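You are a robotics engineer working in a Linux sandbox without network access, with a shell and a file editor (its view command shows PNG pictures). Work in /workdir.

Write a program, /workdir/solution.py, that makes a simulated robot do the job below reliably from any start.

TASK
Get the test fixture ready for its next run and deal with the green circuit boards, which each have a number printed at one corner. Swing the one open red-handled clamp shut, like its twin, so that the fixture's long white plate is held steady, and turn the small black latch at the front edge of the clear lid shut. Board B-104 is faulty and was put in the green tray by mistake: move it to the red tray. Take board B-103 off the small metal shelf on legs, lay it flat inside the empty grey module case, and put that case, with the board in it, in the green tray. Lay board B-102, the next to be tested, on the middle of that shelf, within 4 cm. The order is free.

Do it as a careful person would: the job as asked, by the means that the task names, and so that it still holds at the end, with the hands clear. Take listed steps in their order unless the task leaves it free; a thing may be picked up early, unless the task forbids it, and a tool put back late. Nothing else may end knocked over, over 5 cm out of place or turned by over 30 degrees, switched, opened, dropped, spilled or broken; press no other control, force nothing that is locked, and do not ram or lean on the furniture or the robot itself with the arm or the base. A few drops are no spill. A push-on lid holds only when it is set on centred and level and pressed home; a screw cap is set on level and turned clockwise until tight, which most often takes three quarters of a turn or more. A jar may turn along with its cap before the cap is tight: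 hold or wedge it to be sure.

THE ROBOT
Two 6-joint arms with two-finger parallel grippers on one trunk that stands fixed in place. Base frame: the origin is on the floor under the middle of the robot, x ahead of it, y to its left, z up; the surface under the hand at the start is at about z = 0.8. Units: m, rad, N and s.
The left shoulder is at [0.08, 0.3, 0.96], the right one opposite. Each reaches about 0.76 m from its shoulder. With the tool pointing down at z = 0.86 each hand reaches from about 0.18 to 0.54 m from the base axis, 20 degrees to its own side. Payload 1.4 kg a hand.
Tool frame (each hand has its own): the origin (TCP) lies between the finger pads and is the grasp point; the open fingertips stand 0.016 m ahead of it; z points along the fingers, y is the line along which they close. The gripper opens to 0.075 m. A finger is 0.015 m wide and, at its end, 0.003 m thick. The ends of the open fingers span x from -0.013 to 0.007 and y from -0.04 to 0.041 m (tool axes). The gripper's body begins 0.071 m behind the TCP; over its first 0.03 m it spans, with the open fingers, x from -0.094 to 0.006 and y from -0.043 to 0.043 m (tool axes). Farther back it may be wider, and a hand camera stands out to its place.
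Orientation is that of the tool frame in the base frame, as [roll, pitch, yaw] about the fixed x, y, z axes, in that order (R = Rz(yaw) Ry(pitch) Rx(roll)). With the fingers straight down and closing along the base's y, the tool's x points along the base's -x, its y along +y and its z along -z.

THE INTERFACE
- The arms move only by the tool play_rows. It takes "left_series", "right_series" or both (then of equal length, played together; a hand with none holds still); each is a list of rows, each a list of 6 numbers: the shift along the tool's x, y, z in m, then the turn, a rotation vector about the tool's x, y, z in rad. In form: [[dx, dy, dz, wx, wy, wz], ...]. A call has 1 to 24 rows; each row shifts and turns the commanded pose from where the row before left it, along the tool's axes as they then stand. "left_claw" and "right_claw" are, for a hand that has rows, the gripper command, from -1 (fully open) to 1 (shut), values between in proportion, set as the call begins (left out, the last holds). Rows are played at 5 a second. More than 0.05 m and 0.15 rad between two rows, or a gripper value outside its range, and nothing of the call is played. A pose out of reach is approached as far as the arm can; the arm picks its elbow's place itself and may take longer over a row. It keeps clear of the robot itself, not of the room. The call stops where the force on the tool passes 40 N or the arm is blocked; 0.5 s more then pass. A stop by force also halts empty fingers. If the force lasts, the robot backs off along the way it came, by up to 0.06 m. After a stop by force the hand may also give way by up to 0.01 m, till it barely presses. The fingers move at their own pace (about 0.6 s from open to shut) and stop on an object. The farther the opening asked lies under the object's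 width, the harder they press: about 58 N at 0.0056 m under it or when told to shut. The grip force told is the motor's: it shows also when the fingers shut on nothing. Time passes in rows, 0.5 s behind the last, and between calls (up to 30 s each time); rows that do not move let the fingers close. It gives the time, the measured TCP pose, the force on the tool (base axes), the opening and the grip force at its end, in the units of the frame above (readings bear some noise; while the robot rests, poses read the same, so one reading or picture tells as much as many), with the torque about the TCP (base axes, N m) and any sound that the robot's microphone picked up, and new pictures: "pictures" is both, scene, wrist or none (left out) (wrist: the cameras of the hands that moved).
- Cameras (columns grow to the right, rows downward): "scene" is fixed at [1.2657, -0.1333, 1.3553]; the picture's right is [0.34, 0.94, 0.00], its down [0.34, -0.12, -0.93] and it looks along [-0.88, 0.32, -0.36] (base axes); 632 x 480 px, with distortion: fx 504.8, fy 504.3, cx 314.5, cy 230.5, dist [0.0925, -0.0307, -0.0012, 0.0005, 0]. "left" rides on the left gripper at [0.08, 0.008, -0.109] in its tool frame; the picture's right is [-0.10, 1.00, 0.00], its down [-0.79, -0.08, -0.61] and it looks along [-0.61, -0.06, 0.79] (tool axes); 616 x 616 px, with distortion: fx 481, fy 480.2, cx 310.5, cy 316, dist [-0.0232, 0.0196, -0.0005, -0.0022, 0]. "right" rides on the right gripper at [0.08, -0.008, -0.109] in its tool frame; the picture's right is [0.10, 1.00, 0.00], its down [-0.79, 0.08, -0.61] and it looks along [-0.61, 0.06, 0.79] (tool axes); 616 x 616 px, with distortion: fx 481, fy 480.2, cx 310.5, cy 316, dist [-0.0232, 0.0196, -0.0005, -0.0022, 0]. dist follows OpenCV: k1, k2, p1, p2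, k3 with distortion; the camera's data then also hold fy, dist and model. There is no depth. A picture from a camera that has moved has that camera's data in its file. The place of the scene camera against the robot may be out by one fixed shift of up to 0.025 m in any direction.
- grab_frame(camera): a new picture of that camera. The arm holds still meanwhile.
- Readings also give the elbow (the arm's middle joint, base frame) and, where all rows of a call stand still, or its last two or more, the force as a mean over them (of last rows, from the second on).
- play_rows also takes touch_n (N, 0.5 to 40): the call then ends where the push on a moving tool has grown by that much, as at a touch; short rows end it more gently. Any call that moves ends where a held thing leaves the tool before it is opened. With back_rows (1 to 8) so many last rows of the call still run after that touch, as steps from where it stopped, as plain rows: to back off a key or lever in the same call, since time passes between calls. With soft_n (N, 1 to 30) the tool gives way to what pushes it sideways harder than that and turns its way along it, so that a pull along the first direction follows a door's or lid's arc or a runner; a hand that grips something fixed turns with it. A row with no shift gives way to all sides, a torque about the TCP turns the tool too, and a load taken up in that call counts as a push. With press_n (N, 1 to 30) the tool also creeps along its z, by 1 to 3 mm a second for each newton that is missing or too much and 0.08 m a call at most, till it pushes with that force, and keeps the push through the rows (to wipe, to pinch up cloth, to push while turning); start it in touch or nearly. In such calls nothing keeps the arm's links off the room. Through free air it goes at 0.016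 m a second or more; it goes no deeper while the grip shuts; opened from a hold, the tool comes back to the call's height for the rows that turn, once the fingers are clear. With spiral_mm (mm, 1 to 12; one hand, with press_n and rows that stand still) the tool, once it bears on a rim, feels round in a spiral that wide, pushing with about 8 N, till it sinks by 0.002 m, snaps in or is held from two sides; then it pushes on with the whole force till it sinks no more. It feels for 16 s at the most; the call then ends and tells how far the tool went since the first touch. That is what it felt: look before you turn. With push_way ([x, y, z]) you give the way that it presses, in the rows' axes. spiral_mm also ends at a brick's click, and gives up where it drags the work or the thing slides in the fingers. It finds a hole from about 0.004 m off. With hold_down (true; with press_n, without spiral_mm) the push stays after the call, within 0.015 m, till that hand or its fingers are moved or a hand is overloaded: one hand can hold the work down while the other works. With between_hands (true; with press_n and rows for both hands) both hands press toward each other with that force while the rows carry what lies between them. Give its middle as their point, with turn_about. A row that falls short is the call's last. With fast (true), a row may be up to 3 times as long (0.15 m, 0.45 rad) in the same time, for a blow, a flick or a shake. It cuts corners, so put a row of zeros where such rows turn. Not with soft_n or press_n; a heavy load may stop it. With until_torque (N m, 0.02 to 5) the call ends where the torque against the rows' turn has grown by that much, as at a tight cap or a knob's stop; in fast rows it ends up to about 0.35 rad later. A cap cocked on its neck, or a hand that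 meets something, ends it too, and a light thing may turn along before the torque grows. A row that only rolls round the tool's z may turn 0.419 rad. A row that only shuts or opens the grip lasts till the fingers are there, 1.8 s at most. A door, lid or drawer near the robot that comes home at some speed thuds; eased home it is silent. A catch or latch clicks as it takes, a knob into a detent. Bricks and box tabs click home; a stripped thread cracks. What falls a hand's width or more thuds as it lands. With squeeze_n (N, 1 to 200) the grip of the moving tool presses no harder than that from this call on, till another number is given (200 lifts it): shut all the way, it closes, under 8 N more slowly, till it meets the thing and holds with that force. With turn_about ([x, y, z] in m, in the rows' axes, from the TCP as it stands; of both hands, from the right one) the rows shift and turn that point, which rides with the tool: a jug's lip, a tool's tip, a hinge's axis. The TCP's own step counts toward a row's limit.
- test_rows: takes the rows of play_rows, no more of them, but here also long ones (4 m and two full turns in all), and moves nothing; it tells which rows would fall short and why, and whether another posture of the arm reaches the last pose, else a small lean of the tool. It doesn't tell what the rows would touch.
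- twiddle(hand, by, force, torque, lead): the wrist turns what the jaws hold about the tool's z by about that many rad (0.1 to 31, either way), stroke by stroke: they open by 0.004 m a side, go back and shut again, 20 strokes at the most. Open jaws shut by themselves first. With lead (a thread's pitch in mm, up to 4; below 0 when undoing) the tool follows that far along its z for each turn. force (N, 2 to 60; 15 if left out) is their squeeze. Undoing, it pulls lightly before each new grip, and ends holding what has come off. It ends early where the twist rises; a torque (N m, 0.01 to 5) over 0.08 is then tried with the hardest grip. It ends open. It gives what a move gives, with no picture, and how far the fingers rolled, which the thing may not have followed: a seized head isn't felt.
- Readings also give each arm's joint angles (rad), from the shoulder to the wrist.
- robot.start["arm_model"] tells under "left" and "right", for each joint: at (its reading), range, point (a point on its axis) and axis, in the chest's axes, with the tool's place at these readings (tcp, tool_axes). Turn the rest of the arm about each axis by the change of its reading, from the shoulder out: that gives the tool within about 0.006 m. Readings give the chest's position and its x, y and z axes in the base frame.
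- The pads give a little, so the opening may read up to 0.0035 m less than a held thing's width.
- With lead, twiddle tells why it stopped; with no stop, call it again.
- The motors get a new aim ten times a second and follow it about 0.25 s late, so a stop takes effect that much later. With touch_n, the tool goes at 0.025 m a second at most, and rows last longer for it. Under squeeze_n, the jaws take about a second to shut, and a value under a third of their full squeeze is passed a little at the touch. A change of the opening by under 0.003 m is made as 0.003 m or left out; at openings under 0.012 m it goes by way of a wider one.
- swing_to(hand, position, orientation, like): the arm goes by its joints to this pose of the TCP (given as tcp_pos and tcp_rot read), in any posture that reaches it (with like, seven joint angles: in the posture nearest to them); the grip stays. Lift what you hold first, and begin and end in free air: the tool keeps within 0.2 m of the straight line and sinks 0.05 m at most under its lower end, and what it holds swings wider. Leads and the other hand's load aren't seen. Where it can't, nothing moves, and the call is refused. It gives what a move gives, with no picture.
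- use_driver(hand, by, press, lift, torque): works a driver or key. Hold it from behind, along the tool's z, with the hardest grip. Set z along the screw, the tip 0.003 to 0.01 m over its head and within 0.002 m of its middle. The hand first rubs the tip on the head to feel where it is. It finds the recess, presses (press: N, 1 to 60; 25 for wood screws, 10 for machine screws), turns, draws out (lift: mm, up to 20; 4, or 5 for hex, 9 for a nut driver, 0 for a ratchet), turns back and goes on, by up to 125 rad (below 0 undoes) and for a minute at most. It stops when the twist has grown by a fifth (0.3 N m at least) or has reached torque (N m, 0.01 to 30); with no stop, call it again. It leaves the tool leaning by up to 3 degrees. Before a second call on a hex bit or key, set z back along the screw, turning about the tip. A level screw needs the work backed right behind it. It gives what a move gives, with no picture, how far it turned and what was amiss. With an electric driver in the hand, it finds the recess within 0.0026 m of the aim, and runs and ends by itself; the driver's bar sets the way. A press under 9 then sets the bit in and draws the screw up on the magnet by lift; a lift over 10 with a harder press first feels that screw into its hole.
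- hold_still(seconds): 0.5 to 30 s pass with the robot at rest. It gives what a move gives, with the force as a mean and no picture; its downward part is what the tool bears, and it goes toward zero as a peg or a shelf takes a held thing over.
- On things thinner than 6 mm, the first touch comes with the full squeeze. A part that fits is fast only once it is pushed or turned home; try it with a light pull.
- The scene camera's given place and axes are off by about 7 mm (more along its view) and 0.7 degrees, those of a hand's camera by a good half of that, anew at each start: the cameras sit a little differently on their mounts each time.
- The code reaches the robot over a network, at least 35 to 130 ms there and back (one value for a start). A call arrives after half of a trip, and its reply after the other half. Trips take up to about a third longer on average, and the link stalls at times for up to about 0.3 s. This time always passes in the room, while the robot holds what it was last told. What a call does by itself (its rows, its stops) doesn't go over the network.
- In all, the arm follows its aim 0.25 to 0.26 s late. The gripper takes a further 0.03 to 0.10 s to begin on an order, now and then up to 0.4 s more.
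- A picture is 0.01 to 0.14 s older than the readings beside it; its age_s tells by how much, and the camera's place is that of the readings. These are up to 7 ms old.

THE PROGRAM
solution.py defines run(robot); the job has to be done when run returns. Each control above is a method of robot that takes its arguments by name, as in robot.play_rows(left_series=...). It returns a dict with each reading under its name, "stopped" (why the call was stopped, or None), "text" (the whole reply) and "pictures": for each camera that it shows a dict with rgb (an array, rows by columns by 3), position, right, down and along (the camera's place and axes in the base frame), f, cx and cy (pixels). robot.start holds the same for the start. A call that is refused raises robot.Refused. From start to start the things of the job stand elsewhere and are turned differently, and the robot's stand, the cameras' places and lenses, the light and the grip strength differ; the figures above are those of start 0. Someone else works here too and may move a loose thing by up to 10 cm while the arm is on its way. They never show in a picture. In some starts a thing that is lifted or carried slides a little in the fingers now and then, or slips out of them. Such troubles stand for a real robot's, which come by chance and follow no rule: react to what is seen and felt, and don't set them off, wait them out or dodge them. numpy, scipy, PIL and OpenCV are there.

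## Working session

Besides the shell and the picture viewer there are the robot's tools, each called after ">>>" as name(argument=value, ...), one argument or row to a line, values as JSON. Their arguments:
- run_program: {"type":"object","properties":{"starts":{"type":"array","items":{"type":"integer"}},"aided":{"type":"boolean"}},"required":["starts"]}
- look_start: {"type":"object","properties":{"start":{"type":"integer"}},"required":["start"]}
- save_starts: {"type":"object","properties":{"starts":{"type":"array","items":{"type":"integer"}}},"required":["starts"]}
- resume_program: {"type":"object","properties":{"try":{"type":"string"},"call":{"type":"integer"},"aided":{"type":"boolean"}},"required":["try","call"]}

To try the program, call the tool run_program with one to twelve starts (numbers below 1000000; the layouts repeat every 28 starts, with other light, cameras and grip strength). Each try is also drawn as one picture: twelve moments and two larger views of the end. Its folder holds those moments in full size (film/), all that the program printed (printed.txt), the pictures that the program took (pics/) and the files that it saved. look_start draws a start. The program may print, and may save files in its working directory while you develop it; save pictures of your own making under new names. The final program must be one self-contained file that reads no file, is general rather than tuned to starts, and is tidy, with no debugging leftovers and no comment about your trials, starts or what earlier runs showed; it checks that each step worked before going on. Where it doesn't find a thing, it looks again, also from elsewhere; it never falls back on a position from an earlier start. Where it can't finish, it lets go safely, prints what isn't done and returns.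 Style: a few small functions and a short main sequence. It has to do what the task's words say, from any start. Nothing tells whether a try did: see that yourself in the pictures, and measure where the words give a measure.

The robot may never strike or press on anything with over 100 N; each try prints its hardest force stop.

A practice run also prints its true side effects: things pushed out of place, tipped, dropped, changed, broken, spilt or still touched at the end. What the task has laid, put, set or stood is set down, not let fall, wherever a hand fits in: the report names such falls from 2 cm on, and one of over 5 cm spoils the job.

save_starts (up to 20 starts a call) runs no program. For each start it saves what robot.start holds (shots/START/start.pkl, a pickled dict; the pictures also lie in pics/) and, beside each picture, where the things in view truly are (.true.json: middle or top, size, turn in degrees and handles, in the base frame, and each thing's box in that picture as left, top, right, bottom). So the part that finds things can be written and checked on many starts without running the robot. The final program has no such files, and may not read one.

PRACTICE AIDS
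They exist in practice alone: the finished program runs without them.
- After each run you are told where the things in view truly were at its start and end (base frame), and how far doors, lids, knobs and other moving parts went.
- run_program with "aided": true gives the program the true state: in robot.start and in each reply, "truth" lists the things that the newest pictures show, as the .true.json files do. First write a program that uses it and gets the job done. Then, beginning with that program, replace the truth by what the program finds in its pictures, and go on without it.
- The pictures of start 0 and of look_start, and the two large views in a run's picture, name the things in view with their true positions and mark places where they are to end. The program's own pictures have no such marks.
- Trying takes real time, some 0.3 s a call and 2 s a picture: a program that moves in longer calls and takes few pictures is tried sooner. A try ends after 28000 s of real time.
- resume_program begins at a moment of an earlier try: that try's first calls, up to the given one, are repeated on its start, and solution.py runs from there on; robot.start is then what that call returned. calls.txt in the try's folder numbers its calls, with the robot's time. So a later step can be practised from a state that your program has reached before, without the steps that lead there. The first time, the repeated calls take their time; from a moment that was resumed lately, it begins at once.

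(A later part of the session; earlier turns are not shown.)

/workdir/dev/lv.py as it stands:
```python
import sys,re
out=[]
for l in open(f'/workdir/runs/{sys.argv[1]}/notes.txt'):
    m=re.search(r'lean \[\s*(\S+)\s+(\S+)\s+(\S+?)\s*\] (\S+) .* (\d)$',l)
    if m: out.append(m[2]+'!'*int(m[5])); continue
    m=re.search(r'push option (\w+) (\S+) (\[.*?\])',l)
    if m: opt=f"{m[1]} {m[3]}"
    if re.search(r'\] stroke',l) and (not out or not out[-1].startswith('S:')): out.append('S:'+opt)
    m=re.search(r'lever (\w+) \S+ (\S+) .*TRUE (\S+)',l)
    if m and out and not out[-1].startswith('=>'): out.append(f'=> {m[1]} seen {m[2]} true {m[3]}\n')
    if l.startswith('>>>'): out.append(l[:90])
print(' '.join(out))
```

>>> resume_program(
  try="041_start300",
  call=137,
  aided=true,
)

```text
start 300: the program ran to its end; ended at 348 s after 64 calls; force stops 0; side effects: none; picture: runs/065_start300/film.png
truly, at the start (base frame, m): console-side clamp lever middle [0.78, 0.091, 0.932], turned to 58.0 degrees (shut 0.0, open 58.0); lid latch middle [0.677, -0.366, 0.936], turned to 90.0 degrees (shut 0.0, open 90.0); circuit board middle [0.4, -0.33, 0.813], turned 90.0 degrees; red tray top [0.34, 0.106, 0.803], turned -112.0 degrees; circuit board middle [0.566, -0.064, 0.97], turned 128.0 degrees; grey module case middle [0.425, -0.153, 0.807], turned -62.0 degrees; green tray top [0.4, -0.33, 0.803], turned 90.0 degrees; circuit board middle [0.277, -0.139, 0.809], turned -101.0 degrees; pick-off shelf top [0.59, -0.074, 0.961], turned 90.0 degrees; pass tray middle [0.4, -0.33, 0.811], turned 90.0 degrees; emergency stop button middle [0.51, 0.335, 0.886], slid to 0.0 (shut 0.0, open 0.008); flash button middle [0.502, 0.248, 0.835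], slid to -0.0 (shut 0.0, open 0.004); programming plug middle [0.5, 0.195, 0.847], turned 90.0 degrees; reset button middle [0.505, 0.425, 0.867], slid to -0.0 (shut 0.0, open 0.004); start button middle [0.505, 0.465, 0.867], slid to -0.0 (shut 0.0, open 0.004); reject tray middle [0.34, 0.106, 0.811], turned -112.0 degrees
truly, at the end (base frame, m): console-side clamp lever middle [0.78, 0.043, 0.955], turned to -0.0 degrees (shut 0.0, open 58.0); lid latch middle [0.677, -0.366, 0.936], turned to 90.0 degrees (shut 0.0, open 90.0); circuit board middle [0.338, 0.11, 0.813], turned 157.0 degrees; red tray top [0.34, 0.106, 0.803], turned -112.0 degrees; circuit board middle [0.399, -0.331, 0.815], turned 0.0 degrees; grey module case middle [0.407, -0.33, 0.811], turned -90.0 degrees; green tray top [0.4, -0.33, 0.803], turned 90.0 degrees; circuit board middle [0.277, -0.139, 0.809], turned -101.0 degrees; pick-off shelf top [0.59, -0.074, 0.961], turned 90.0 degrees; console-side clamp arm middle [0.78, 0.023, 0.915], turned to 0.0 degrees (shut 0.0, open 90.0); programming lead middle [0.622, 0.123, 0.813]; module cover middle [0.57, 0.085, 0.818], turned 93.0 degrees; electronics module middle [0.562, 0.085, 0.81], turned 93.0 degrees; flash button middle [0.502, 0.248, 0.835], slid to -0.0 (shut 0.0, open 0.004); pass tray middle [0.4, -0.33, 0.811], turned 90.0 degrees; emergency stop button middle [0.51, 0.335, 0.886], slid to 0.0 (shut 0.0, open 0.008)
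truly, parts that move: console-side clamp lever turns from 0 (shut) to 58 (open) degrees: 58 at the start, -0 to 58 on the way, -0 at the end; lid latch turns from 0 (shut) to 90 (open) degrees: 90 at the start, 90 to 90 on the way, 90 at the end; emergency stop button slides from 0 (shut) to 8 (open) mm: 0 at the start, 0 to 0 on the way, 0 at the end; flash button slides from 0 (shut) to 4 (open) mm: -0 at the start, -0 to -0 on the way, -0 at the end; reset button slides from 0 (shut) to 4 (open) mm: -0 at the start, -0 to -0 on the way, -0 at the end; start button slides from 0 (shut) to 4 (open) mm: -0 at the start, -0 to -0 on the way, -0 at the end; console-side clamp arm turns from 0 (shut) to 90 (open) degrees: 88 at the start, 0 to 88 on the way, 0 at the end; air regulator knob turns from 0 (shut) to 270 (open) degrees: 225 at the start, 225 to 225 on the way, 225 at the end
True
```

```bash
cd /workdir && python3 dev/lv.py 064_start300; python3 dev/lv.py 065_start300
```

```text
S:left [-12.   84.   90.   11.5] 0.7 -0.4 1.2 -0.8 -0.4 -0.4 0.3 0.2 0.8 0.4 -0. 1.2 => clamp seen 16 true 13.8
 S:left [ -6. 102.  60.   0.] 0.2 0.3 -2.2 -1.5 0.5 0.4 0.8 0.9 1.5 0.6 0.6 0.3 => clamp seen 0 true 1.8
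 S:left [-24.  96. 105.   0.] -0.1 0.2 -1. 0.2 0.4 0.1 0.3 0.6 0.3 0.1 -0. -0. => clamp seen 0 true 1.8
 S:left [-24.  96. 105.   0.] -0. -0.6 0.5 -0.7 -1.4 -1.1 -1.1 -1.3 0.6 0.5 0.9 0.5 => clamp seen 0 true 1.8
 S:left [-18. 102.  75.   0.] 0.6 0.5 -0.4 -0.7 1.2 2.1 -0.3 -0.7 -3.5 0.6 0.5 0.8 => clamp seen 4 true 1.8
 S:left [-24.  96. 105.   0.] 1.6 1.4 0. -1.3 -1.2 0.5 -0.5 -0.8 -0.9 -0.8 -0.8 -0.9 => clamp seen 0 true 1.8
 S:left [ -6. 102.  45.   0.] -0.2 1.2 0.1 -0.3 0.2 1.9 1.3 -0. 0.9 0.6 1. -0.6 => clamp seen 2 true 1.8
 S:left [-24.   96.  105.    5.7] -0.1 -2.5 -4.2 -6.8 -5.9! -8.2! => clamp seen 0 true -0.0
 >>> True

S:left [-12.   84.   90.   11.5] 3.1 2. 0.3 2.1 1.9 0.5 1.3 -2. -0.4 1.1 -0.3 1.1 => clamp seen 2 true 1.8
 S:left [-24.   96.  105.    5.7] 2.7 0.2 -1.2 -2.9 -3.7 -4.8 -6.2 -8.1 -4.5! -6.1! => clamp seen -2 true -0.0
 >>> True
```

```bash
cd /workdir && ls && wc -l src/*.py && cat src/p7.py
```

```text
__pycache__
build.py
dev
pics
py
runs
shots
solution.py
solution_054.py.bak
solution_ok036.py.bak
solution_ok040.py.bak
solution_ok049.py.bak
src
src_v1
src_v10
src_v2
src_v3
src_v4
src_v5
src_v6
src_v7
src_v8
src_v9
start0
tbl.py
v
   68 src/p0.py
  232 src/p1.py
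  160 src/p2.py
  160 src/p3.py
  105 src/p4.py
  162 src/p5.py
  272 src/p6.py
  189 src/p7.py
   33 src/p8.py
 1381 total
from p6 import *

Design = namedtuple("Design", "frame open key spheres contact flare corner surplus lean")
LEVERS = {"clamp": Design(shift(.19, .131, -.061) @ turn(1, -90 * DEG), 58 * DEG, (4, -4, 0, 0),
                          [(55, -10.2, 0, 1), (55, 0.2, 0, 1), (55, -5, -4, 1), (55, -5, 4, 1), (84.3, -5, 0, 8.3)],
                          (73, 3.3, 0), 13, (93, 4), 0.015, 0.055),
          "latch": Design(shift(.0875, -.28, -.021) @ turn(2, np.pi), 90 * DEG, (-0.6, -0.6, -0.6, 1.2),
                          [(x, y, z, 2.2) for x in (-3.6, 20.3) for y in (-.5, .5) for z in (-3.3, 3.3)],
                          (18, 2.7, -5), 0, (23, 5.5), 0, 0.02)}
CIRCLE = turn(2, np.arange(0, 360, 15) * DEG)[:, :3, 0]
GAP = 0.008


def outline_kernel(points):
    """A filter for the contrast across the hull of points (px from its middle)."""
    mask = cv2.fillConvexPoly(np.zeros((483, 483), np.float32), cv2.convexHull(np.int32(48 * points + 16 * 241)), 1, shift=4)
    mask = cv2.resize(mask, (161, 161), interpolation=cv2.INTER_AREA)
    kernel = mask - cv2.GaussianBlur(mask, (0, 0), 3)
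    return 2 * kernel / abs(kernel).sum()


class Lever:
    """A handle that turns about its frame's z axis and is shut at the angle zero."""

    def __init__(self, world, name):
        self.world, self.name, self.design = world, name, LEVERS[name]
        self.angle, self.surplus, self.opening = self.design.open, self.design.surplus, 0
        self.pushed, self.watcher, self.stretched, self.failed = False, None, None, []

    @property
    def frame(self):
        return self.world.station() @ self.design.frame

    def match(self, pic, slack):
        """Score, angle and shift (camera frame) that lay the grip's outline best on the picture."""
        key = np.clip(pic.rgb / pic.white @ self.design.key[:3] + self.design.key[3], 0, 1).astype(np.float32)
        spheres, found = np.divide(self.design.spheres, 1000), []
        angles, twists = (np.arange(-4 * DEG, self.design.open + 0.1, 2 * DEG), [0]) if self.pushed else ([self.angle], (-0.06, 0, 0.06))
        for angle, twist in product(angles, twists):
            centres = apply(inv(pic.camera()) @ self.frame @ turn(2, angle), spheres[:, :3])
            middle = centres.mean(0)
            window = cv2.getRectSubPix(key, (301, 301), tuple(pic.project(middle)))
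            aside = np.moveaxis(np.mgrid[-70:71, -70:71][::-1], 0, -1) / np.diag(pic.K)[:2] * middle[2]
            for depth in np.linspace(-1.5, 1.5, 13) * slack:
                away = middle / norm(middle) * depth
                rim = pic.project(centres + away + CIRCLE[:, None] * spheres[:, 3:]).reshape(-1, 2) - pic.project(middle)
                score = cv2.matchTemplate(window, outline_kernel(rim @ turn(2, twist)[:2, :2]), cv2.TM_CCORR) - 0.015 * ((aside ** 2).sum(2) + depth ** 2) / slack ** 2
                found.append((score.max(), angle, away + (*aside.reshape(-1, 2)[score.argmax()], 0)))
        return max(found, key=lambda f: f[0])

    def measure(self, arm):
        """Take a picture, and correct the lever's angle and the station's place, as this arm finds it."""
        pic = arm.picture()
        score, angle, offset = self.match(pic, 0.005 if arm is self.watcher else 0.01)
        note("lever", self.name, score, angle / DEG, pic.camera()[:3, :3] @ offset * 1000, lever_truth(self, pic, angle, offset))  #DEV
        if score < 0.25:
            raise Trouble("it is not to be seen")
        self.world.drift = self.world.drift + pic.camera()[:3, :3] @ offset
        self.angle, self.watcher = max(angle, 0), arm

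    def pushing(self, arm, stances, angles, gap=0.):
        """For each stance and angle: the tool pose with a fingertip a gap behind the grip, and how flawed (m) the touch is.

        A stance is the tool's azimuth, tilt and roll at the stop, and how much less it tilts for each radian that the lever is open.
        Of open fingers, the one on the side of the other arm pushes.
        """
        (azimuth, tilt, roll, easing), angles = np.moveaxis(stances[..., None], -2, 0), np.array(angles)
        frames, (x, y, z), (end, top) = self.frame @ turn(2, angles), self.design.contact, self.design.corner
        local = at((0, 0, 0), inv(frames) @ aim(azimuth, tilt - easing * angles, roll))
        finger = np.array([point[:3] for point in finger_points(self.opening) if point[1] * arm.base[1] < 0 or not self.opening])
        points, tip = apply(local, finger), finger[:, 2] == 16
        x = x + self.design.flare * np.sin(angles) - points[..., tip, 0].mean(-1)
        z = z - 1000 * self.surplus - points[..., tip, 2].min(-1)
        lead = np.where((points[..., 0] < end - x[..., None]) & (points[..., 2] < top - z[..., None]) | tip, points[..., 1], np.inf).min(-1)
        level = frames[:, :3, 1] * (1, 1, 0)
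        behind = pose(level * (gap / (level ** 2).sum(1))[:, None])
        poses = behind @ frames @ at(np.stack([x, y - lead, z], -1) / 1000, local)
        short = np.clip(0.004 - arm.solve(poses)[1], 0, self.surplus + 0.005)
        return pose(short[..., None] * self.frame[:3, 2]) @ poses, short + (points[..., tip, 1].min(-1) - lead) / 1000

    def behind(self, arm, stance, angle, gap=GAP):
        return self.pushing(arm, stance, [angle], gap)[0][0]


def drawn_back(T):
    return T @ shift(-0.015, 0, -0.07)


def plan_push(lever, arms):
    """The arm and stance that push the lever best, and the angle as far as which they reach."""
    grid = np.array(list(product(np.arange(-42, 43, 6) * DEG, np.arange(30, 103, 6) * DEG, np.arange(-105, 106, 15) * DEG, (0, 0.1, 0.2))))
    angles, world, options = np.linspace(lever.angle, 0, 6), lever.world, []
    for arm, batch in product(arms, np.array_split(grid, 15)):
        stances = batch + (bearing(arm, lever.frame[:3, 3]), 0, 0, 0)
        poses, flaw = lever.pushing(arm, stances, np.r_[angles[0], angles, 0], np.r_[GAP, 0 * angles, -lever.design.surplus / 2])
        (q, reach), room = arm.solve(poses), world.obstacles(arm, lever.name).room(arm, poses, lever.opening, sag=0.008)
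        fine = np.logical_and.accumulate((room > 0.001) & (world.obstacles(arm).room(arm, drawn_back(poses[:, :1]), lever.opening) > MARGIN), 1)
        cost = np.where(fine, 0.08 / (reach.clip(0) + 0.008) + 0.02 / np.minimum(room, 0.02) + 350 * flaw, 35).mean(1)
        cost += 3 * poses[:, -1, :3, 2] @ lever.frame[:3, 2] + 0.2 * norm(q[:, 0] - arm.q, axis=1)
        cost += sum(penalty * (norm(stances - stance, axis=1) < 0.4) for stance, penalty in lever.failed) + 8 * (arm is lever.stretched)
        best = cost.argmin()
        options.append((cost[best], arm, stances[best], angles[fine[best, 1:-1]]))
        plan_push.dbg = [*getattr(plan_push, 'dbg', [])[:len(options) - 1], (arm.side, cost[best], batch[best] / DEG, reach[best, [0, 3, 6, 7]] * 1000, np.maximum(room[best, [0, 3, 6]] * 1000, -99), flaw[best, [0, 3, 6, 7]] * 1000)]  #DEV
    [note("push option", *min((d for d in plan_push.dbg if d[0] == a.side), key=lambda d: d[1])) for a in arms]  #DEV
    _, arm, stance, reached = min(options, key=lambda option: option[0])
    if len(reached) < 2:
        raise Trouble("it is out of reach")
    return arm, stance, reached[-1]


def push(arm, lever, stance, end):
    """Lead the fingertip along the lever's arc, as far as the angle end."""
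    for T in lever.pushing(arm, stance, np.linspace(lever.angle, end, 2 + int((lever.angle - end) / 0.15)))[0]:
        arm.go(T, 0.006)
        note("stroke", (T - arm.tool())[:3, 3] @ lever.frame[:3, :3] * 1000, arm.clicks)  #DEV
        if (arm.tool() - T)[:3, 3] @ lever.frame[:3, 1] > 0.016:
            lever.failed.append((stance, 2))
            raise Trouble("something holds the hand back")


def press_home(arm, lever, stance, clicks):
    """Lean on the lever at its stop, farther while it resists only lightly; returns whether that stop is felt."""
    lean = lag = gap = 0
    for step in 0.004, 0.004, 0.003, 0.003, *[0] * 8:
        gap = max(gap - (step or 0.002 * (0.002 < lag < 0.008)), -0.024)
        T, enough = lever.behind(arm, stance, 0, gap), lever.design.lean * (0.2 if arm.clicks > clicks else 1)
        arm.go(T, 0.006)
        lag = max((arm.tool() - T)[:3, 3] @ lever.frame[:3, 1], 0)
        lean += lag
        note("lean", (T - arm.tool())[:3, 3] @ lever.frame[:3, :3] * 1000, lean * 1000, LAST['reply'][arm.side + '_wrist_force'] @ lever.frame[:3, :3], arm.clicks - clicks)  #DEV
        if lean > enough:
            return True
    return False


def aim_deeper(arm, lever, stance):
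    """For the next stroke; at the edge of reach, open the fingers, whose tips then get farther, and try the other arm or least bend."""
    if arm.solve(lever.behind(arm, stance, 0, 0))[1] < 0.005:
        lever.opening, lever.stretched, arm.least_bend = 0.075, arm, sum(LEAST_BENDS) - arm.least_bend
        note("REACH", arm.least_bend)  #DEV
    lever.failed.append((stance, 0.5))
    lever.surplus = min(1.4 * lever.surplus, 0.03)


def stroke(world, arm, lever):
    """Come up behind the lever, push it and draw back; returns the signs that it is home: a firm stop, and a click."""
    arm.open_to(lever.opening)
    world.travel(arm, drawn_back(lever.behind(arm, plan_push(lever, [arm])[1], lever.angle)))
    lever.measure(arm)
    _, stance, end = plan_push(lever, [arm])
    world.travel(arm, drawn_back(lever.behind(arm, stance, lever.angle)))
    clicks, lever.pushed = arm.clicks, True
    try:
        arm.settle(lever.behind(arm, stance, lever.angle), 0.002)
        push(arm, lever, stance, end)
        clear = lever.behind(arm, stance, end)
        firm = not end and press_home(arm, lever, stance, clicks)
        arm.settle(clear, 0.004, 6)
    finally:
        arm.go(drawn_back(arm.tool()), 0.012)
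    if not firm:
        aim_deeper(arm, lever, stance)
    return firm + (arm.clicks > clicks)


def shut(world, name):
    """Push a lever until it is heard or felt, and also seen, to be at its stop."""
    lever, signs, done = Lever(world, name), 0, False
    for attempt in range(8):
        try:
            arm = plan_push(lever, world.arms)[0]
            if arm is not lever.watcher:
                world.calibrate_on_shelf(arm)
                grip = apply(lever.frame @ turn(2, lever.angle), np.divide(lever.design.contact, 1000))
                world.travel(arm, best_view(arm, grip, 0.25, world.obstacles(arm), 0.5 * (attempt % 3 - 1) * (attempt > 0))[1])
                lever.measure(arm)
            signs += stroke(world, arm, lever)
            lever.measure(arm)
            signs *= lever.angle < 7 * DEG
            done = signs + (lever.angle < 3 * DEG) >= (3 if attempt < 3 else 2)
        except Trouble as trouble:
            print(f"{name}: {trouble}")
            lever.watcher = None
        if done:
            break
    world.drift = np.zeros(3)
    for arm in world.arms:
        arm.least_bend = LEAST_BENDS[0]
    return done
```

```bash
cd /workdir && sed -i 's/for attempt in range(8):/for attempt in range(12):/' src/p7.py && rm -rf src_v11 && cp -r src src_v11 && python3 build.py && wc -l solution.py && grep -nE 'dbg|note\(|trace\(|report\(|DEV|LAST|truth|pickle|open\(' solution.py; python3 -m pyflakes solution.py 2>/dev/null; cp solution.py solution_v11.py.bak; sed -n 1,330p solution.py
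```

```text
1360 lines
1358 solution.py
"""Readies the test fixture (clamp and latch) and sorts the circuit boards.

The things are found by fitting their edges in the pictures of the hands' cameras; the same fits calibrate the arms.
The fixture's parts are sought from the shelf, which is fixed beside it. Poses are 4 x 4 transforms in m.
"""
from collections import Counter, namedtuple
from contextlib import suppress
from functools import cache
from itertools import accumulate, product

import cv2
import numpy as np
from scipy.optimize import least_squares
from scipy.sparse.csgraph import dijkstra
from scipy.spatial.transform import Rotation

inv = np.linalg.inv
norm = np.linalg.norm
DEG = np.pi / 180


class Trouble(Exception):
    """A step didn't work out; it may be tried again."""


def pose(xyz=(0, 0, 0), rot=None):
    """Homogeneous transform(s) from position(s) and rotation vector(s)."""
    xyz, rot = np.broadcast_arrays(np.asarray(xyz, float), np.zeros(3) if rot is None else rot)
    T = np.zeros(xyz.shape[:-1] + (4, 4))
    T[..., :3, :3] = Rotation.from_rotvec(rot.reshape(-1, 3).copy()).as_matrix().reshape(xyz.shape + (3,))
    T[..., :3, 3], T[..., 3, 3] = xyz, 1
    return T


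def turn(axis, angle):
    """Turn(s) about the x, y or z axis (0, 1, 2)."""
    i, j = (axis + 1) % 3, (axis + 2) % 3
    T = np.tile(np.eye(4), np.shape(angle) + (1, 1))
    T[..., i, i] = T[..., j, j] = np.cos(angle)
    T[..., j, i], T[..., i, j] = np.sin(angle), -np.sin(angle)
    return T


def shift(x=0., y=0., z=0.):
    T = np.eye(4)
    T[:3, 3] = x, y, z
    return T


def six(T):
    """Position and rotation vector of a transform."""
    rot = Rotation.from_matrix(T[..., :3, :3].reshape(-1, 3, 3)).as_rotvec()
    return np.concatenate([T[..., :3, 3], rot.reshape(T.shape[:-2] + (3,))], -1)


def apply(T, points):
    return np.asarray(points, float) @ np.swapaxes(T[..., :3, :3], -1, -2) + (T[..., None, :3, 3] if T.ndim > 2 else T[:3, 3])


def aim(azimuth, tilt, roll=0.):
    """Tool orientation: leaning from straight down by tilt toward azimuth, rolled about the fingers."""
    return turn(2, azimuth) @ turn(1, np.pi - np.asarray(tilt)) @ turn(2, roll)


def at(xyz, T):
    T = np.array(T)
    T[..., :3, 3] = xyz
    return T


TABLE, SHELF_TOP = 0.8, 0.961
FLAT = [np.eye(4)]
SLOPES = FLAT + [shift(z=z) @ turn(2, way * DEG) @ turn(0, 16 * DEG) for z in (-0.02, 0, 0.02) for way in range(0, 360, 60)]


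def pieces(ring, length):
    """Both ends (m) of the pieces of a level rectangle (x0, x1, y0, y1, z in mm)."""
    x0, x1, y0, y1, z = ring[:5]
    corners = np.array([(x0, y0, z), (x1, y0, z), (x1, y1, z), (x0, y1, z), (x0, y0, z)], float)
    cuts = np.vstack([np.linspace(a, b, int(norm(b - a) / length) + 1, endpoint=False) for a, b in zip(corners, corners[1:])])
    return np.stack([cuts, np.roll(cuts, -1, 0)], 1) / 1000


class Shape:
    """A thing's boxes (x0, x1, y0, y1, z0, z1) and level rectangles of edges (x0, x1, y0, y1, z), in mm.

    The first rectangle is its outline; a sixth number, 1 or -1, keeps only the near or the far edges.
    Further rectangles are named by the colour that lies along them. Posts are both ends of upright edges.
    A fit needs the least share of the edges in view.
    """

    def __init__(self, boxes, rings, piece=12.3, symmetry=1, rough=False, least=0.2, posts=(), **colours):
        self.boxes, self.rough, self.least = np.array(boxes, float).reshape(-1, 3, 2) / 1000, rough, least
        self.half, self.height = np.array(rings[0][1:4:2]) / 1000, rings[0][4] / 1000
        edges = [(pieces(ring, piece), sum(ring[5:])) for ring in rings] + [(np.reshape(posts, (-1, 2, 3)) / 1000, 0)]
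        self.ends = np.vstack([ends for ends, _ in edges])
        self.facing = np.vstack([np.cross(ends[:, 1] - ends[:, 0], (0, 0, side)) for ends, side in edges])
        self.flips, self.twins = turn(2, np.array([0, np.pi] if symmetry == 1 else [0])), turn(2, 2 * np.pi * np.arange(symmetry) / symmetry)
        self.colours = {name: pieces(ring, piece / 2)[:, 0] for name, ring in colours.items()}

    def nearest_twin(self, T, other):
        """Of the poses that look just like T, the one that is turned most like the other."""
        return max(T @ self.twins, key=lambda twin: twin[:3, 0] @ other[:3, 0])

    def hides(self, T, points):
        """Whether the shape at T lies between the camera and each point (all in the camera's frame)."""
        eye = inv(T)[:3, 3]
        ray = (apply(inv(T), points) - eye)[:, None, :, None] + 1e-12
        t = np.sort((self.boxes + (2e-4, -2e-4) - eye[:, None]) / ray, -1)
        enter, leave = t[..., 0].max(-1), t[..., 1].min(-1)
        return ((enter < leave) & (enter < 1) & (leave > 0)).any(1)


def centred(x, y, *rest):
    return (-x, x, -y, y, *rest)


def walls(x, y, inner_x, inner_y, z):
    return [(-x, x, -y, -inner_y, 0, z), (-x, x, inner_y, y, 0, z), (-x, -inner_x, -y, y, 0, z), (inner_x, x, -y, y, 0, z)]


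CAN, CONNECTOR, LABEL = (-12.9, 32.9, -25.9, 13.9), (-12.3, 22.2, 21.8, 32.3), (-44.8, -10, -34.2, -24.3)
BOARD = Shape([centred(47, 36, 0, 2), (*CAN, 2, 17.1), (*CONNECTOR, 2, 10.4), (-40, -21, 12, 20, 2, 11)],
              [centred(47, 36, 2, -1), centred(47, 36, 0, 1), (*CAN, 17.1), (*CAN, 2), (*CONNECTOR, 10.4), (*CONNECTOR, 2), (*LABEL, 2.2)],
              posts=[((x, y, z), (x, y, z + 7.5)) for x, y, z in product(CAN[:2], CAN[2:], (2, 9.5))], green=centred(43, 33, 2), pale=(-4, 24, -17, 5, 17))
SOCKET = (52.5, 69, -13, 13)
CASE_BOXES = walls(52.2, 41.1, 49, 38, 14.5) + [centred(52.2, 41.1, 0, 1.8), (*SOCKET, 0, 13.5)]
CASE_RINGS = [centred(52.2, 41.1, 14.5), centred(52.2, 41.1, 0, 1), centred(49, 38, 14.5), (*SOCKET, 13.5), (*SOCKET, 0, 1)]
CASE = Shape(CASE_BOXES, CASE_RINGS + [centred(49, 38, 1.8)], pale=centred(30, 20, 2), dark=(56, 67, -11, 11, 13.5))
FULL_CASE = Shape(CASE_BOXES + [centred(33, 26, 0, 19)], CASE_RINGS, least=0.16, dark=(56, 67, -11, 11, 13.5))
SHELF = Shape([centred(64, 63.6, -7.5, -5)], [centred(64, 63.6, 0), centred(64, 63.6, -7.5, 1)], 14, 4, pale=centred(57, 57, 0))
TRAY_BOXES = walls(84.7, 74.5, 80.8, 70.9, 21.5)
TRAY_RINGS = [centred(85, 75, 21.5, -1), centred(85, 75, 0, 1)]
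GREEN_TRAY, RED_TRAY = (Shape(TRAY_BOXES, TRAY_RINGS, 12.3, 2, True, 0.11, **{colour: centred(76, 66, 15)}) for colour in ("green", "red"))


def sample(image, uv):
    flat = uv.astype(np.float32).reshape(len(uv), -1, 2)
    values = cv2.remap(image, flat[..., 0], flat[..., 1], cv2.INTER_LINEAR, borderMode=cv2.BORDER_REPLICATE)
    return values.reshape(uv.shape[:-1] + image.shape[2:])


class Picture:
    """An undistorted picture of a hand's camera, with the state of the arm that took it."""

    def __init__(self, data, arm):
        self.K = np.array([[data["f"], 0, data["cx"]], [0, data["fy"], data["cy"]], [0, 0, 1]])
        self.rgb = cv2.undistort(data["rgb"], self.K, np.array(data["dist"])).astype(np.float32)
        self.tone = np.sqrt(cv2.GaussianBlur(self.rgb, (0, 0), 0.7) / 255 + 0.02)
        self.arm, self.q, self.gap, self.boards = arm, arm.q, arm.gap, None
        self.mask_hand()

    def camera(self):
        return self.arm.camera(self.q)

    def project(self, points):
        return points[..., :2] / np.maximum(points[..., 2:], 0.01) * np.diag(self.K)[:2] + self.K[:2, 2]

    def mask_hand(self):
        """Mark what the hand leaves free, and balance the colours on the bright part of that."""
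        self.free = np.pad(np.ones(np.subtract(self.rgb.shape[:2], 10), np.float32), 5)
        for side in (-1, 1):
            tip, knee, root = ([(x, side * (self.gap / 2 + y), z) for x in (back, .007) for y in (0, thick)]
                               for back, thick, z in [(-.008, .004, .017), (-.025, .009, -.012), (-.094, .027, -.06)])
            body = [(x, side * y, z) for x in (-.094, .007) for y in (-.01, .07) for z in (-.06, -.085)]
            for part in (tip + knee, knee + root, body):
                hull = cv2.convexHull(self.project(apply(inv(self.arm.lens()), part)).astype(np.int32))
                cv2.fillConvexPoly(self.free, hull, 0)
                cv2.polylines(self.free, [hull], True, 0, 6)
        pixels = self.rgb[self.free > 0][::20]
        self.white = np.median(pixels[pixels.min(1) >= np.percentile(pixels.min(1), 70)], 0)

    def shows(self, shape, T):
        """Whether a fair share of the shape at T (camera frame) has the colours that it should have."""
        for colour, points in shape.colours.items():
            uv = self.project(apply(T, points))
            seen = (sample(self.free, uv) > 0.5) & ~shape.hides(T, apply(T, points))
            if coloured(sample(self.rgb, uv)[seen] / self.white, colour).sum() < 0.3 * seen.sum() - 0.5:
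                return False
        return True


def coloured(rgb, colour):
    r, g, b = np.moveaxis(rgb + 0.02, -1, 0)
    red, green, dark = r > 1.5 * g, g > 1.13 * np.sqrt(r * b), r + g + b < 1.25
    return {"red": red, "green": green, "dark": dark, "pale": ~(red | green | dark)}[colour]


def edges_in_view(pic, shape, T, others):
    """Which edge pieces of the shape at T the picture shows."""
    a, b = (apply(T, shape.ends[:, i]) for i in (0, 1))
    seen = (((inv(T)[:3, 3] - shape.ends.mean(1)) * shape.facing).sum(1) >= 0) & (norm(pic.project(b) - pic.project(a), axis=1) > 3)
    for points in (0.9 * a + 0.1 * b, 0.1 * a + 0.9 * b):
        seen &= (sample(pic.free, pic.project(points)) > 0.9) & ~shape.hides(T, points)
        for other, where in others:
            seen &= ~other.hides(where, points)
    return seen


def edge_contrasts(pic, shape, T, others, reach):
    """For each edge piece in view: the contrast across it, and how it moves (px) with the shape's pose."""
    ends = shape.ends[edges_in_view(pic, shape, T, others)]
    if len(ends) < shape.least * len(shape.ends):
        return None, None
    a, b, mid = pic.project(apply(T, ends[:, 0])), pic.project(apply(T, ends[:, 1])), ends.mean(1)
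    normal = (b - a)[:, ::-1] * (1, -1) / norm(b - a, axis=1)[:, None]
    along = a[:, None] + (b - a)[:, None] * np.linspace(0.1, 0.9, 9)[:, None]
    scale = max(1, 0.28 / T[2, 3])
    tone = sample(pic.tone, along[:, :, None] + normal[:, None, None] * np.arange(-reach - 0.5, reach + 1, 0.5)[:, None] * scale)
    step = np.sort(tone[:, :, 2:] - tone[:, :, :-2], 1)[:, 2:-2].mean(1)
    moved = pic.project(apply(T @ pose(np.eye(6)[:, :3] * 1e-5, np.eye(6)[:, 3:] * 1e-5), mid))
    return norm(step, axis=2), ((moved - pic.project(apply(T, mid))) * normal).sum(2).T / 1e-5 / scale


def edge_peaks(contrast, faint):
    """Strength (0 to 1) and offset (px) of each local maximum of the contrast."""
    left, mid, right = contrast[:, :-2], contrast[:, 1:-1], contrast[:, 2:]
    strength = np.where((mid > left) & (mid >= right), mid ** 2 / (mid ** 2 + faint ** 2 + (0.25 * mid.max(1, keepdims=True)) ** 2), 0)
    offset = np.arange(mid.shape[1]) - (mid.shape[1] - 1) / 2 + 0.5 * (left - right) / np.minimum(left - 2 * mid + right, -1e-9)
    return strength, np.where(strength > 0, offset / 2, 99)


def likely_step(strength, J, off, spread, width):
    """The change of pose that lays the most edge pieces on peaks, by ever narrower random tries."""
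    rng, mean, cov = np.random.default_rng(0), np.zeros(6), np.diag(spread * width) ** 2
    near = np.lib.stride_tricks.sliding_window_view(np.pad(strength, ((0, 0), (12, 12))), 25, 1)
    for blur in np.array((3, 2.5, 2, 1.5, 1.2, 1, 0.8)) * max(width, 0.6):
        table = (near * np.exp(-0.5 * (np.arange(-12, 13) / 2 / blur) ** 2)).max(-1)
        tries = rng.multivariate_normal(mean, cov, 1500)
        column = np.clip(np.rint(2 * tries @ J.T).astype(int) + table.shape[1] // 2, 0, table.shape[1] - 1)
        score = table[np.arange(len(J)), column].sum(1) - 0.3 * (((tries + off) / spread) ** 2).sum(1)
        best = tries[np.argsort(-score)[:40]]
        mean, cov = best[:10].mean(0), np.cov(best.T) * 1.3
    return mean


Fit = namedtuple("Fit", "score pose information share")
NO_FIT = Fit(0, None, None, 0)


def fit_edges(pic, shape, guess, spread, others=(), colours=True):
    """The shape's pose in the camera's frame near the guess; the score is the share of its edges that were found."""
    T, spread = guess, np.array(spread)
    for width, blur in ((1, 0), (0.3, 0), (0, 1.5), (0, 1), (0, 0.7), (0, 0.7)):
        contrast, J = edge_contrasts(pic, shape, T, others, 30 if width else 12)
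        if J is None:
            return NO_FIT
        (strength, offsets), off = edge_peaks(contrast, 0.06 if shape.rough else 0.012), six(inv(guess) @ T)
        if width:
            step = likely_step(strength, J, off, spread, width)
        else:
            weight = strength * np.exp(-0.5 * (offsets / blur) ** 2)
            offset, weight = offsets[np.arange(len(J)), weight.argmax(1)], weight.max(1)
            information = 4 * J.T @ (J * weight[:, None])
            step = np.linalg.solve(information + np.diag(spread ** -2), 4 * J.T @ (weight * offset) - off / spread ** 2)
        T = T @ pose(step[:3], step[3:])
    chance = np.mean([(strength * np.exp(-0.5 * ((offsets - aside) / blur) ** 2)).max(1) for aside in (-10, -8, -6, -4, 4, 6, 8, 10)])
    score = (weight.mean() - chance) / (1 - chance) * (not colours or pic.shows(shape, T))
    return Fit(score, T, information + np.diag([0.05 ** -2] * 3 + [0.5 ** -2] * 3), len(J) / len(shape.ends))


def outline_places(pic, shape, z, slopes):
    """Likely places for the shape on a surface at height z, or on slopes from there, by its outline as seen square on."""
    camera, cell, found = pic.camera(), shape.half[0] / 19, []
    ray = camera[:3, :3] @ (0, -0.15, 1)
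    centre = camera[:3, 3] + ray * np.clip((z - camera[2, 3]) / min(ray[2], -0.1), 0, 0.6)
    x, y = np.mgrid[-0.28:0.28:cell, -0.28:0.28:cell] if slopes is FLAT else np.mgrid[-0.16:0.16:cell, -0.16:0.16:cell]
    grid = np.stack([x, y, 0 * x + shape.height], -1)
    nx, ny = np.rint(shape.half / cell).astype(int)
    for slope, yaw in product(slopes, np.arange(0, 180, 6) * DEG):
        frame = shift(*centre[:2], z) @ slope @ turn(2, yaw)
        uv = pic.project(apply(inv(camera) @ frame, grid))
        view, free = sample(pic.tone, uv), cv2.erode(sample(pic.free, uv), None)
        gx, gy = (cv2.transform(cv2.Sobel(view, -1, *d) ** 2, np.ones((1, 3))) for d in ((0, 1), (1, 0)))
        sides = []
        for across, along, axis, n, size in ((gx, gy, 0, nx, (2 * ny, 1)), (gy, gx, 1, ny, (1, 2 * nx))):
            line = cv2.blur(np.where(free > 0.9, across / (across + 6 * along + 0.01), 0.25), size)
            line = cv2.dilate(line, np.ones((3, 1) if axis == 0 else (1, 3)))
            sides += [np.roll(line, n, axis), np.roll(line, -n, axis)]
        score = np.prod(sides, 0) * free
        for i, j in np.argwhere((score == cv2.dilate(score, np.ones((21, 21)))) & (score > 0.02)):
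            found.append((score[i, j], frame @ shift(*grid[i, j, :2])))
    places = []
    for _, T in sorted((f for f in found if abs(f[1][2, 3] - z) < 0.015), key=lambda f: -f[0]):
        if len(places) < (4 if slopes is FLAT else 10) and not any(alike(T, P, 0.015, 0.15) for P in places) and any(pic.shows(shape, inv(camera) @ T @ flip) for flip in shape.flips):
            places.append(T)
    return places


def alike(A, B, distance, angle):
    return norm(A[:3, 3] - B[:3, 3]) < distance and norm(six(inv(A) @ B)[3:]) < angle


def search(pic, shape, z, spreads, others=(), slopes=FLAT):
    """The fits of the shape on a surface at about height z, the best first."""
    fits = [fit_edges(pic, shape, inv(pic.camera()) @ place @ flip, spread, others)
            for place, flip, spread in product(outline_places(pic, shape, z, slopes), shape.flips, spreads)]
    return sorted((fit for fit in fits if fit.score > 0.35), key=lambda f: -f.score)


ERRORS = np.array([.01, .02, .02, .04, .04, .04, .01, .005, .005, .005, .02, .002, .002, .002, .003, .007, .007, .007])
BACKLASH = np.array([.002, 0, 0, 0, .0014, 0])
FRICTION, FRICTION_PER_M = np.array([.0035, .002, .006, .003, .005, .005]), np.array([0, .02, 0, 0, 0, 0])
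LEAST_BENDS = 0.26, 0.38


class Arm:
    """One arm: its kinematics, corrected by the errors found so far, and its moves.

    Joints: azimuth, three pitches, wrist yaw, roll. Errors: joint offsets, base shift and turn, hand shift, camera turn.
    While a nearly straight elbow moves, the hand strays from its readings; so it is kept a little bent, and slowed down.
    """

    def __init__(self, robot, side):
        self.robot, self.side, self.errors, self.lag = robot, side, np.zeros(len(ERRORS)), np.zeros(6)
        self.held, self.clicks, self.least_bend = None, 0, LEAST_BENDS[0]
        model, chest, real = robot.start["arm_model"][side], robot.start["chest position"], [0, 1, 3, 4, 5, 6]
        p, axis = np.array(model["point"])[real] + chest, np.array(model["axis"])[real]
        s = np.sign(axis[0, 2])
        self.sign, self.zero = np.array([s, 1, 1, 1, s, s]), np.array([0, 0, 0, 0, np.pi / 2, 0])
        self.limits = np.sort((np.array(model["range"])[real] - self.zero[:, None]) * self.sign[:, None])
        wrist, q = p[5] + axis[5] * ((p[4] - p[5]) @ axis[5]), self.angles(model["at"])
        self.base = np.r_[p[0, :2], p[1, 2]]
        self.length = [norm(b - a) for a, b in zip([self.base, *p[1:4]], [*p[1:4], wrist])]
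        self.bend = q[1] + q[2] - np.arccos((p[3, 2] - p[2, 2]) / self.length[2])
        self.hand = shift(*np.array(model["tool_axes"]) @ (np.add(model["tcp"], chest) - wrist))
        self.q = self.angles(robot.start[side + "_joint angles"])
        self.read(robot.start)
        data = robot.start["pictures"][side]
        axes = Rotation.from_matrix(np.c_[data["right"], data["down"], data["along"]])
```

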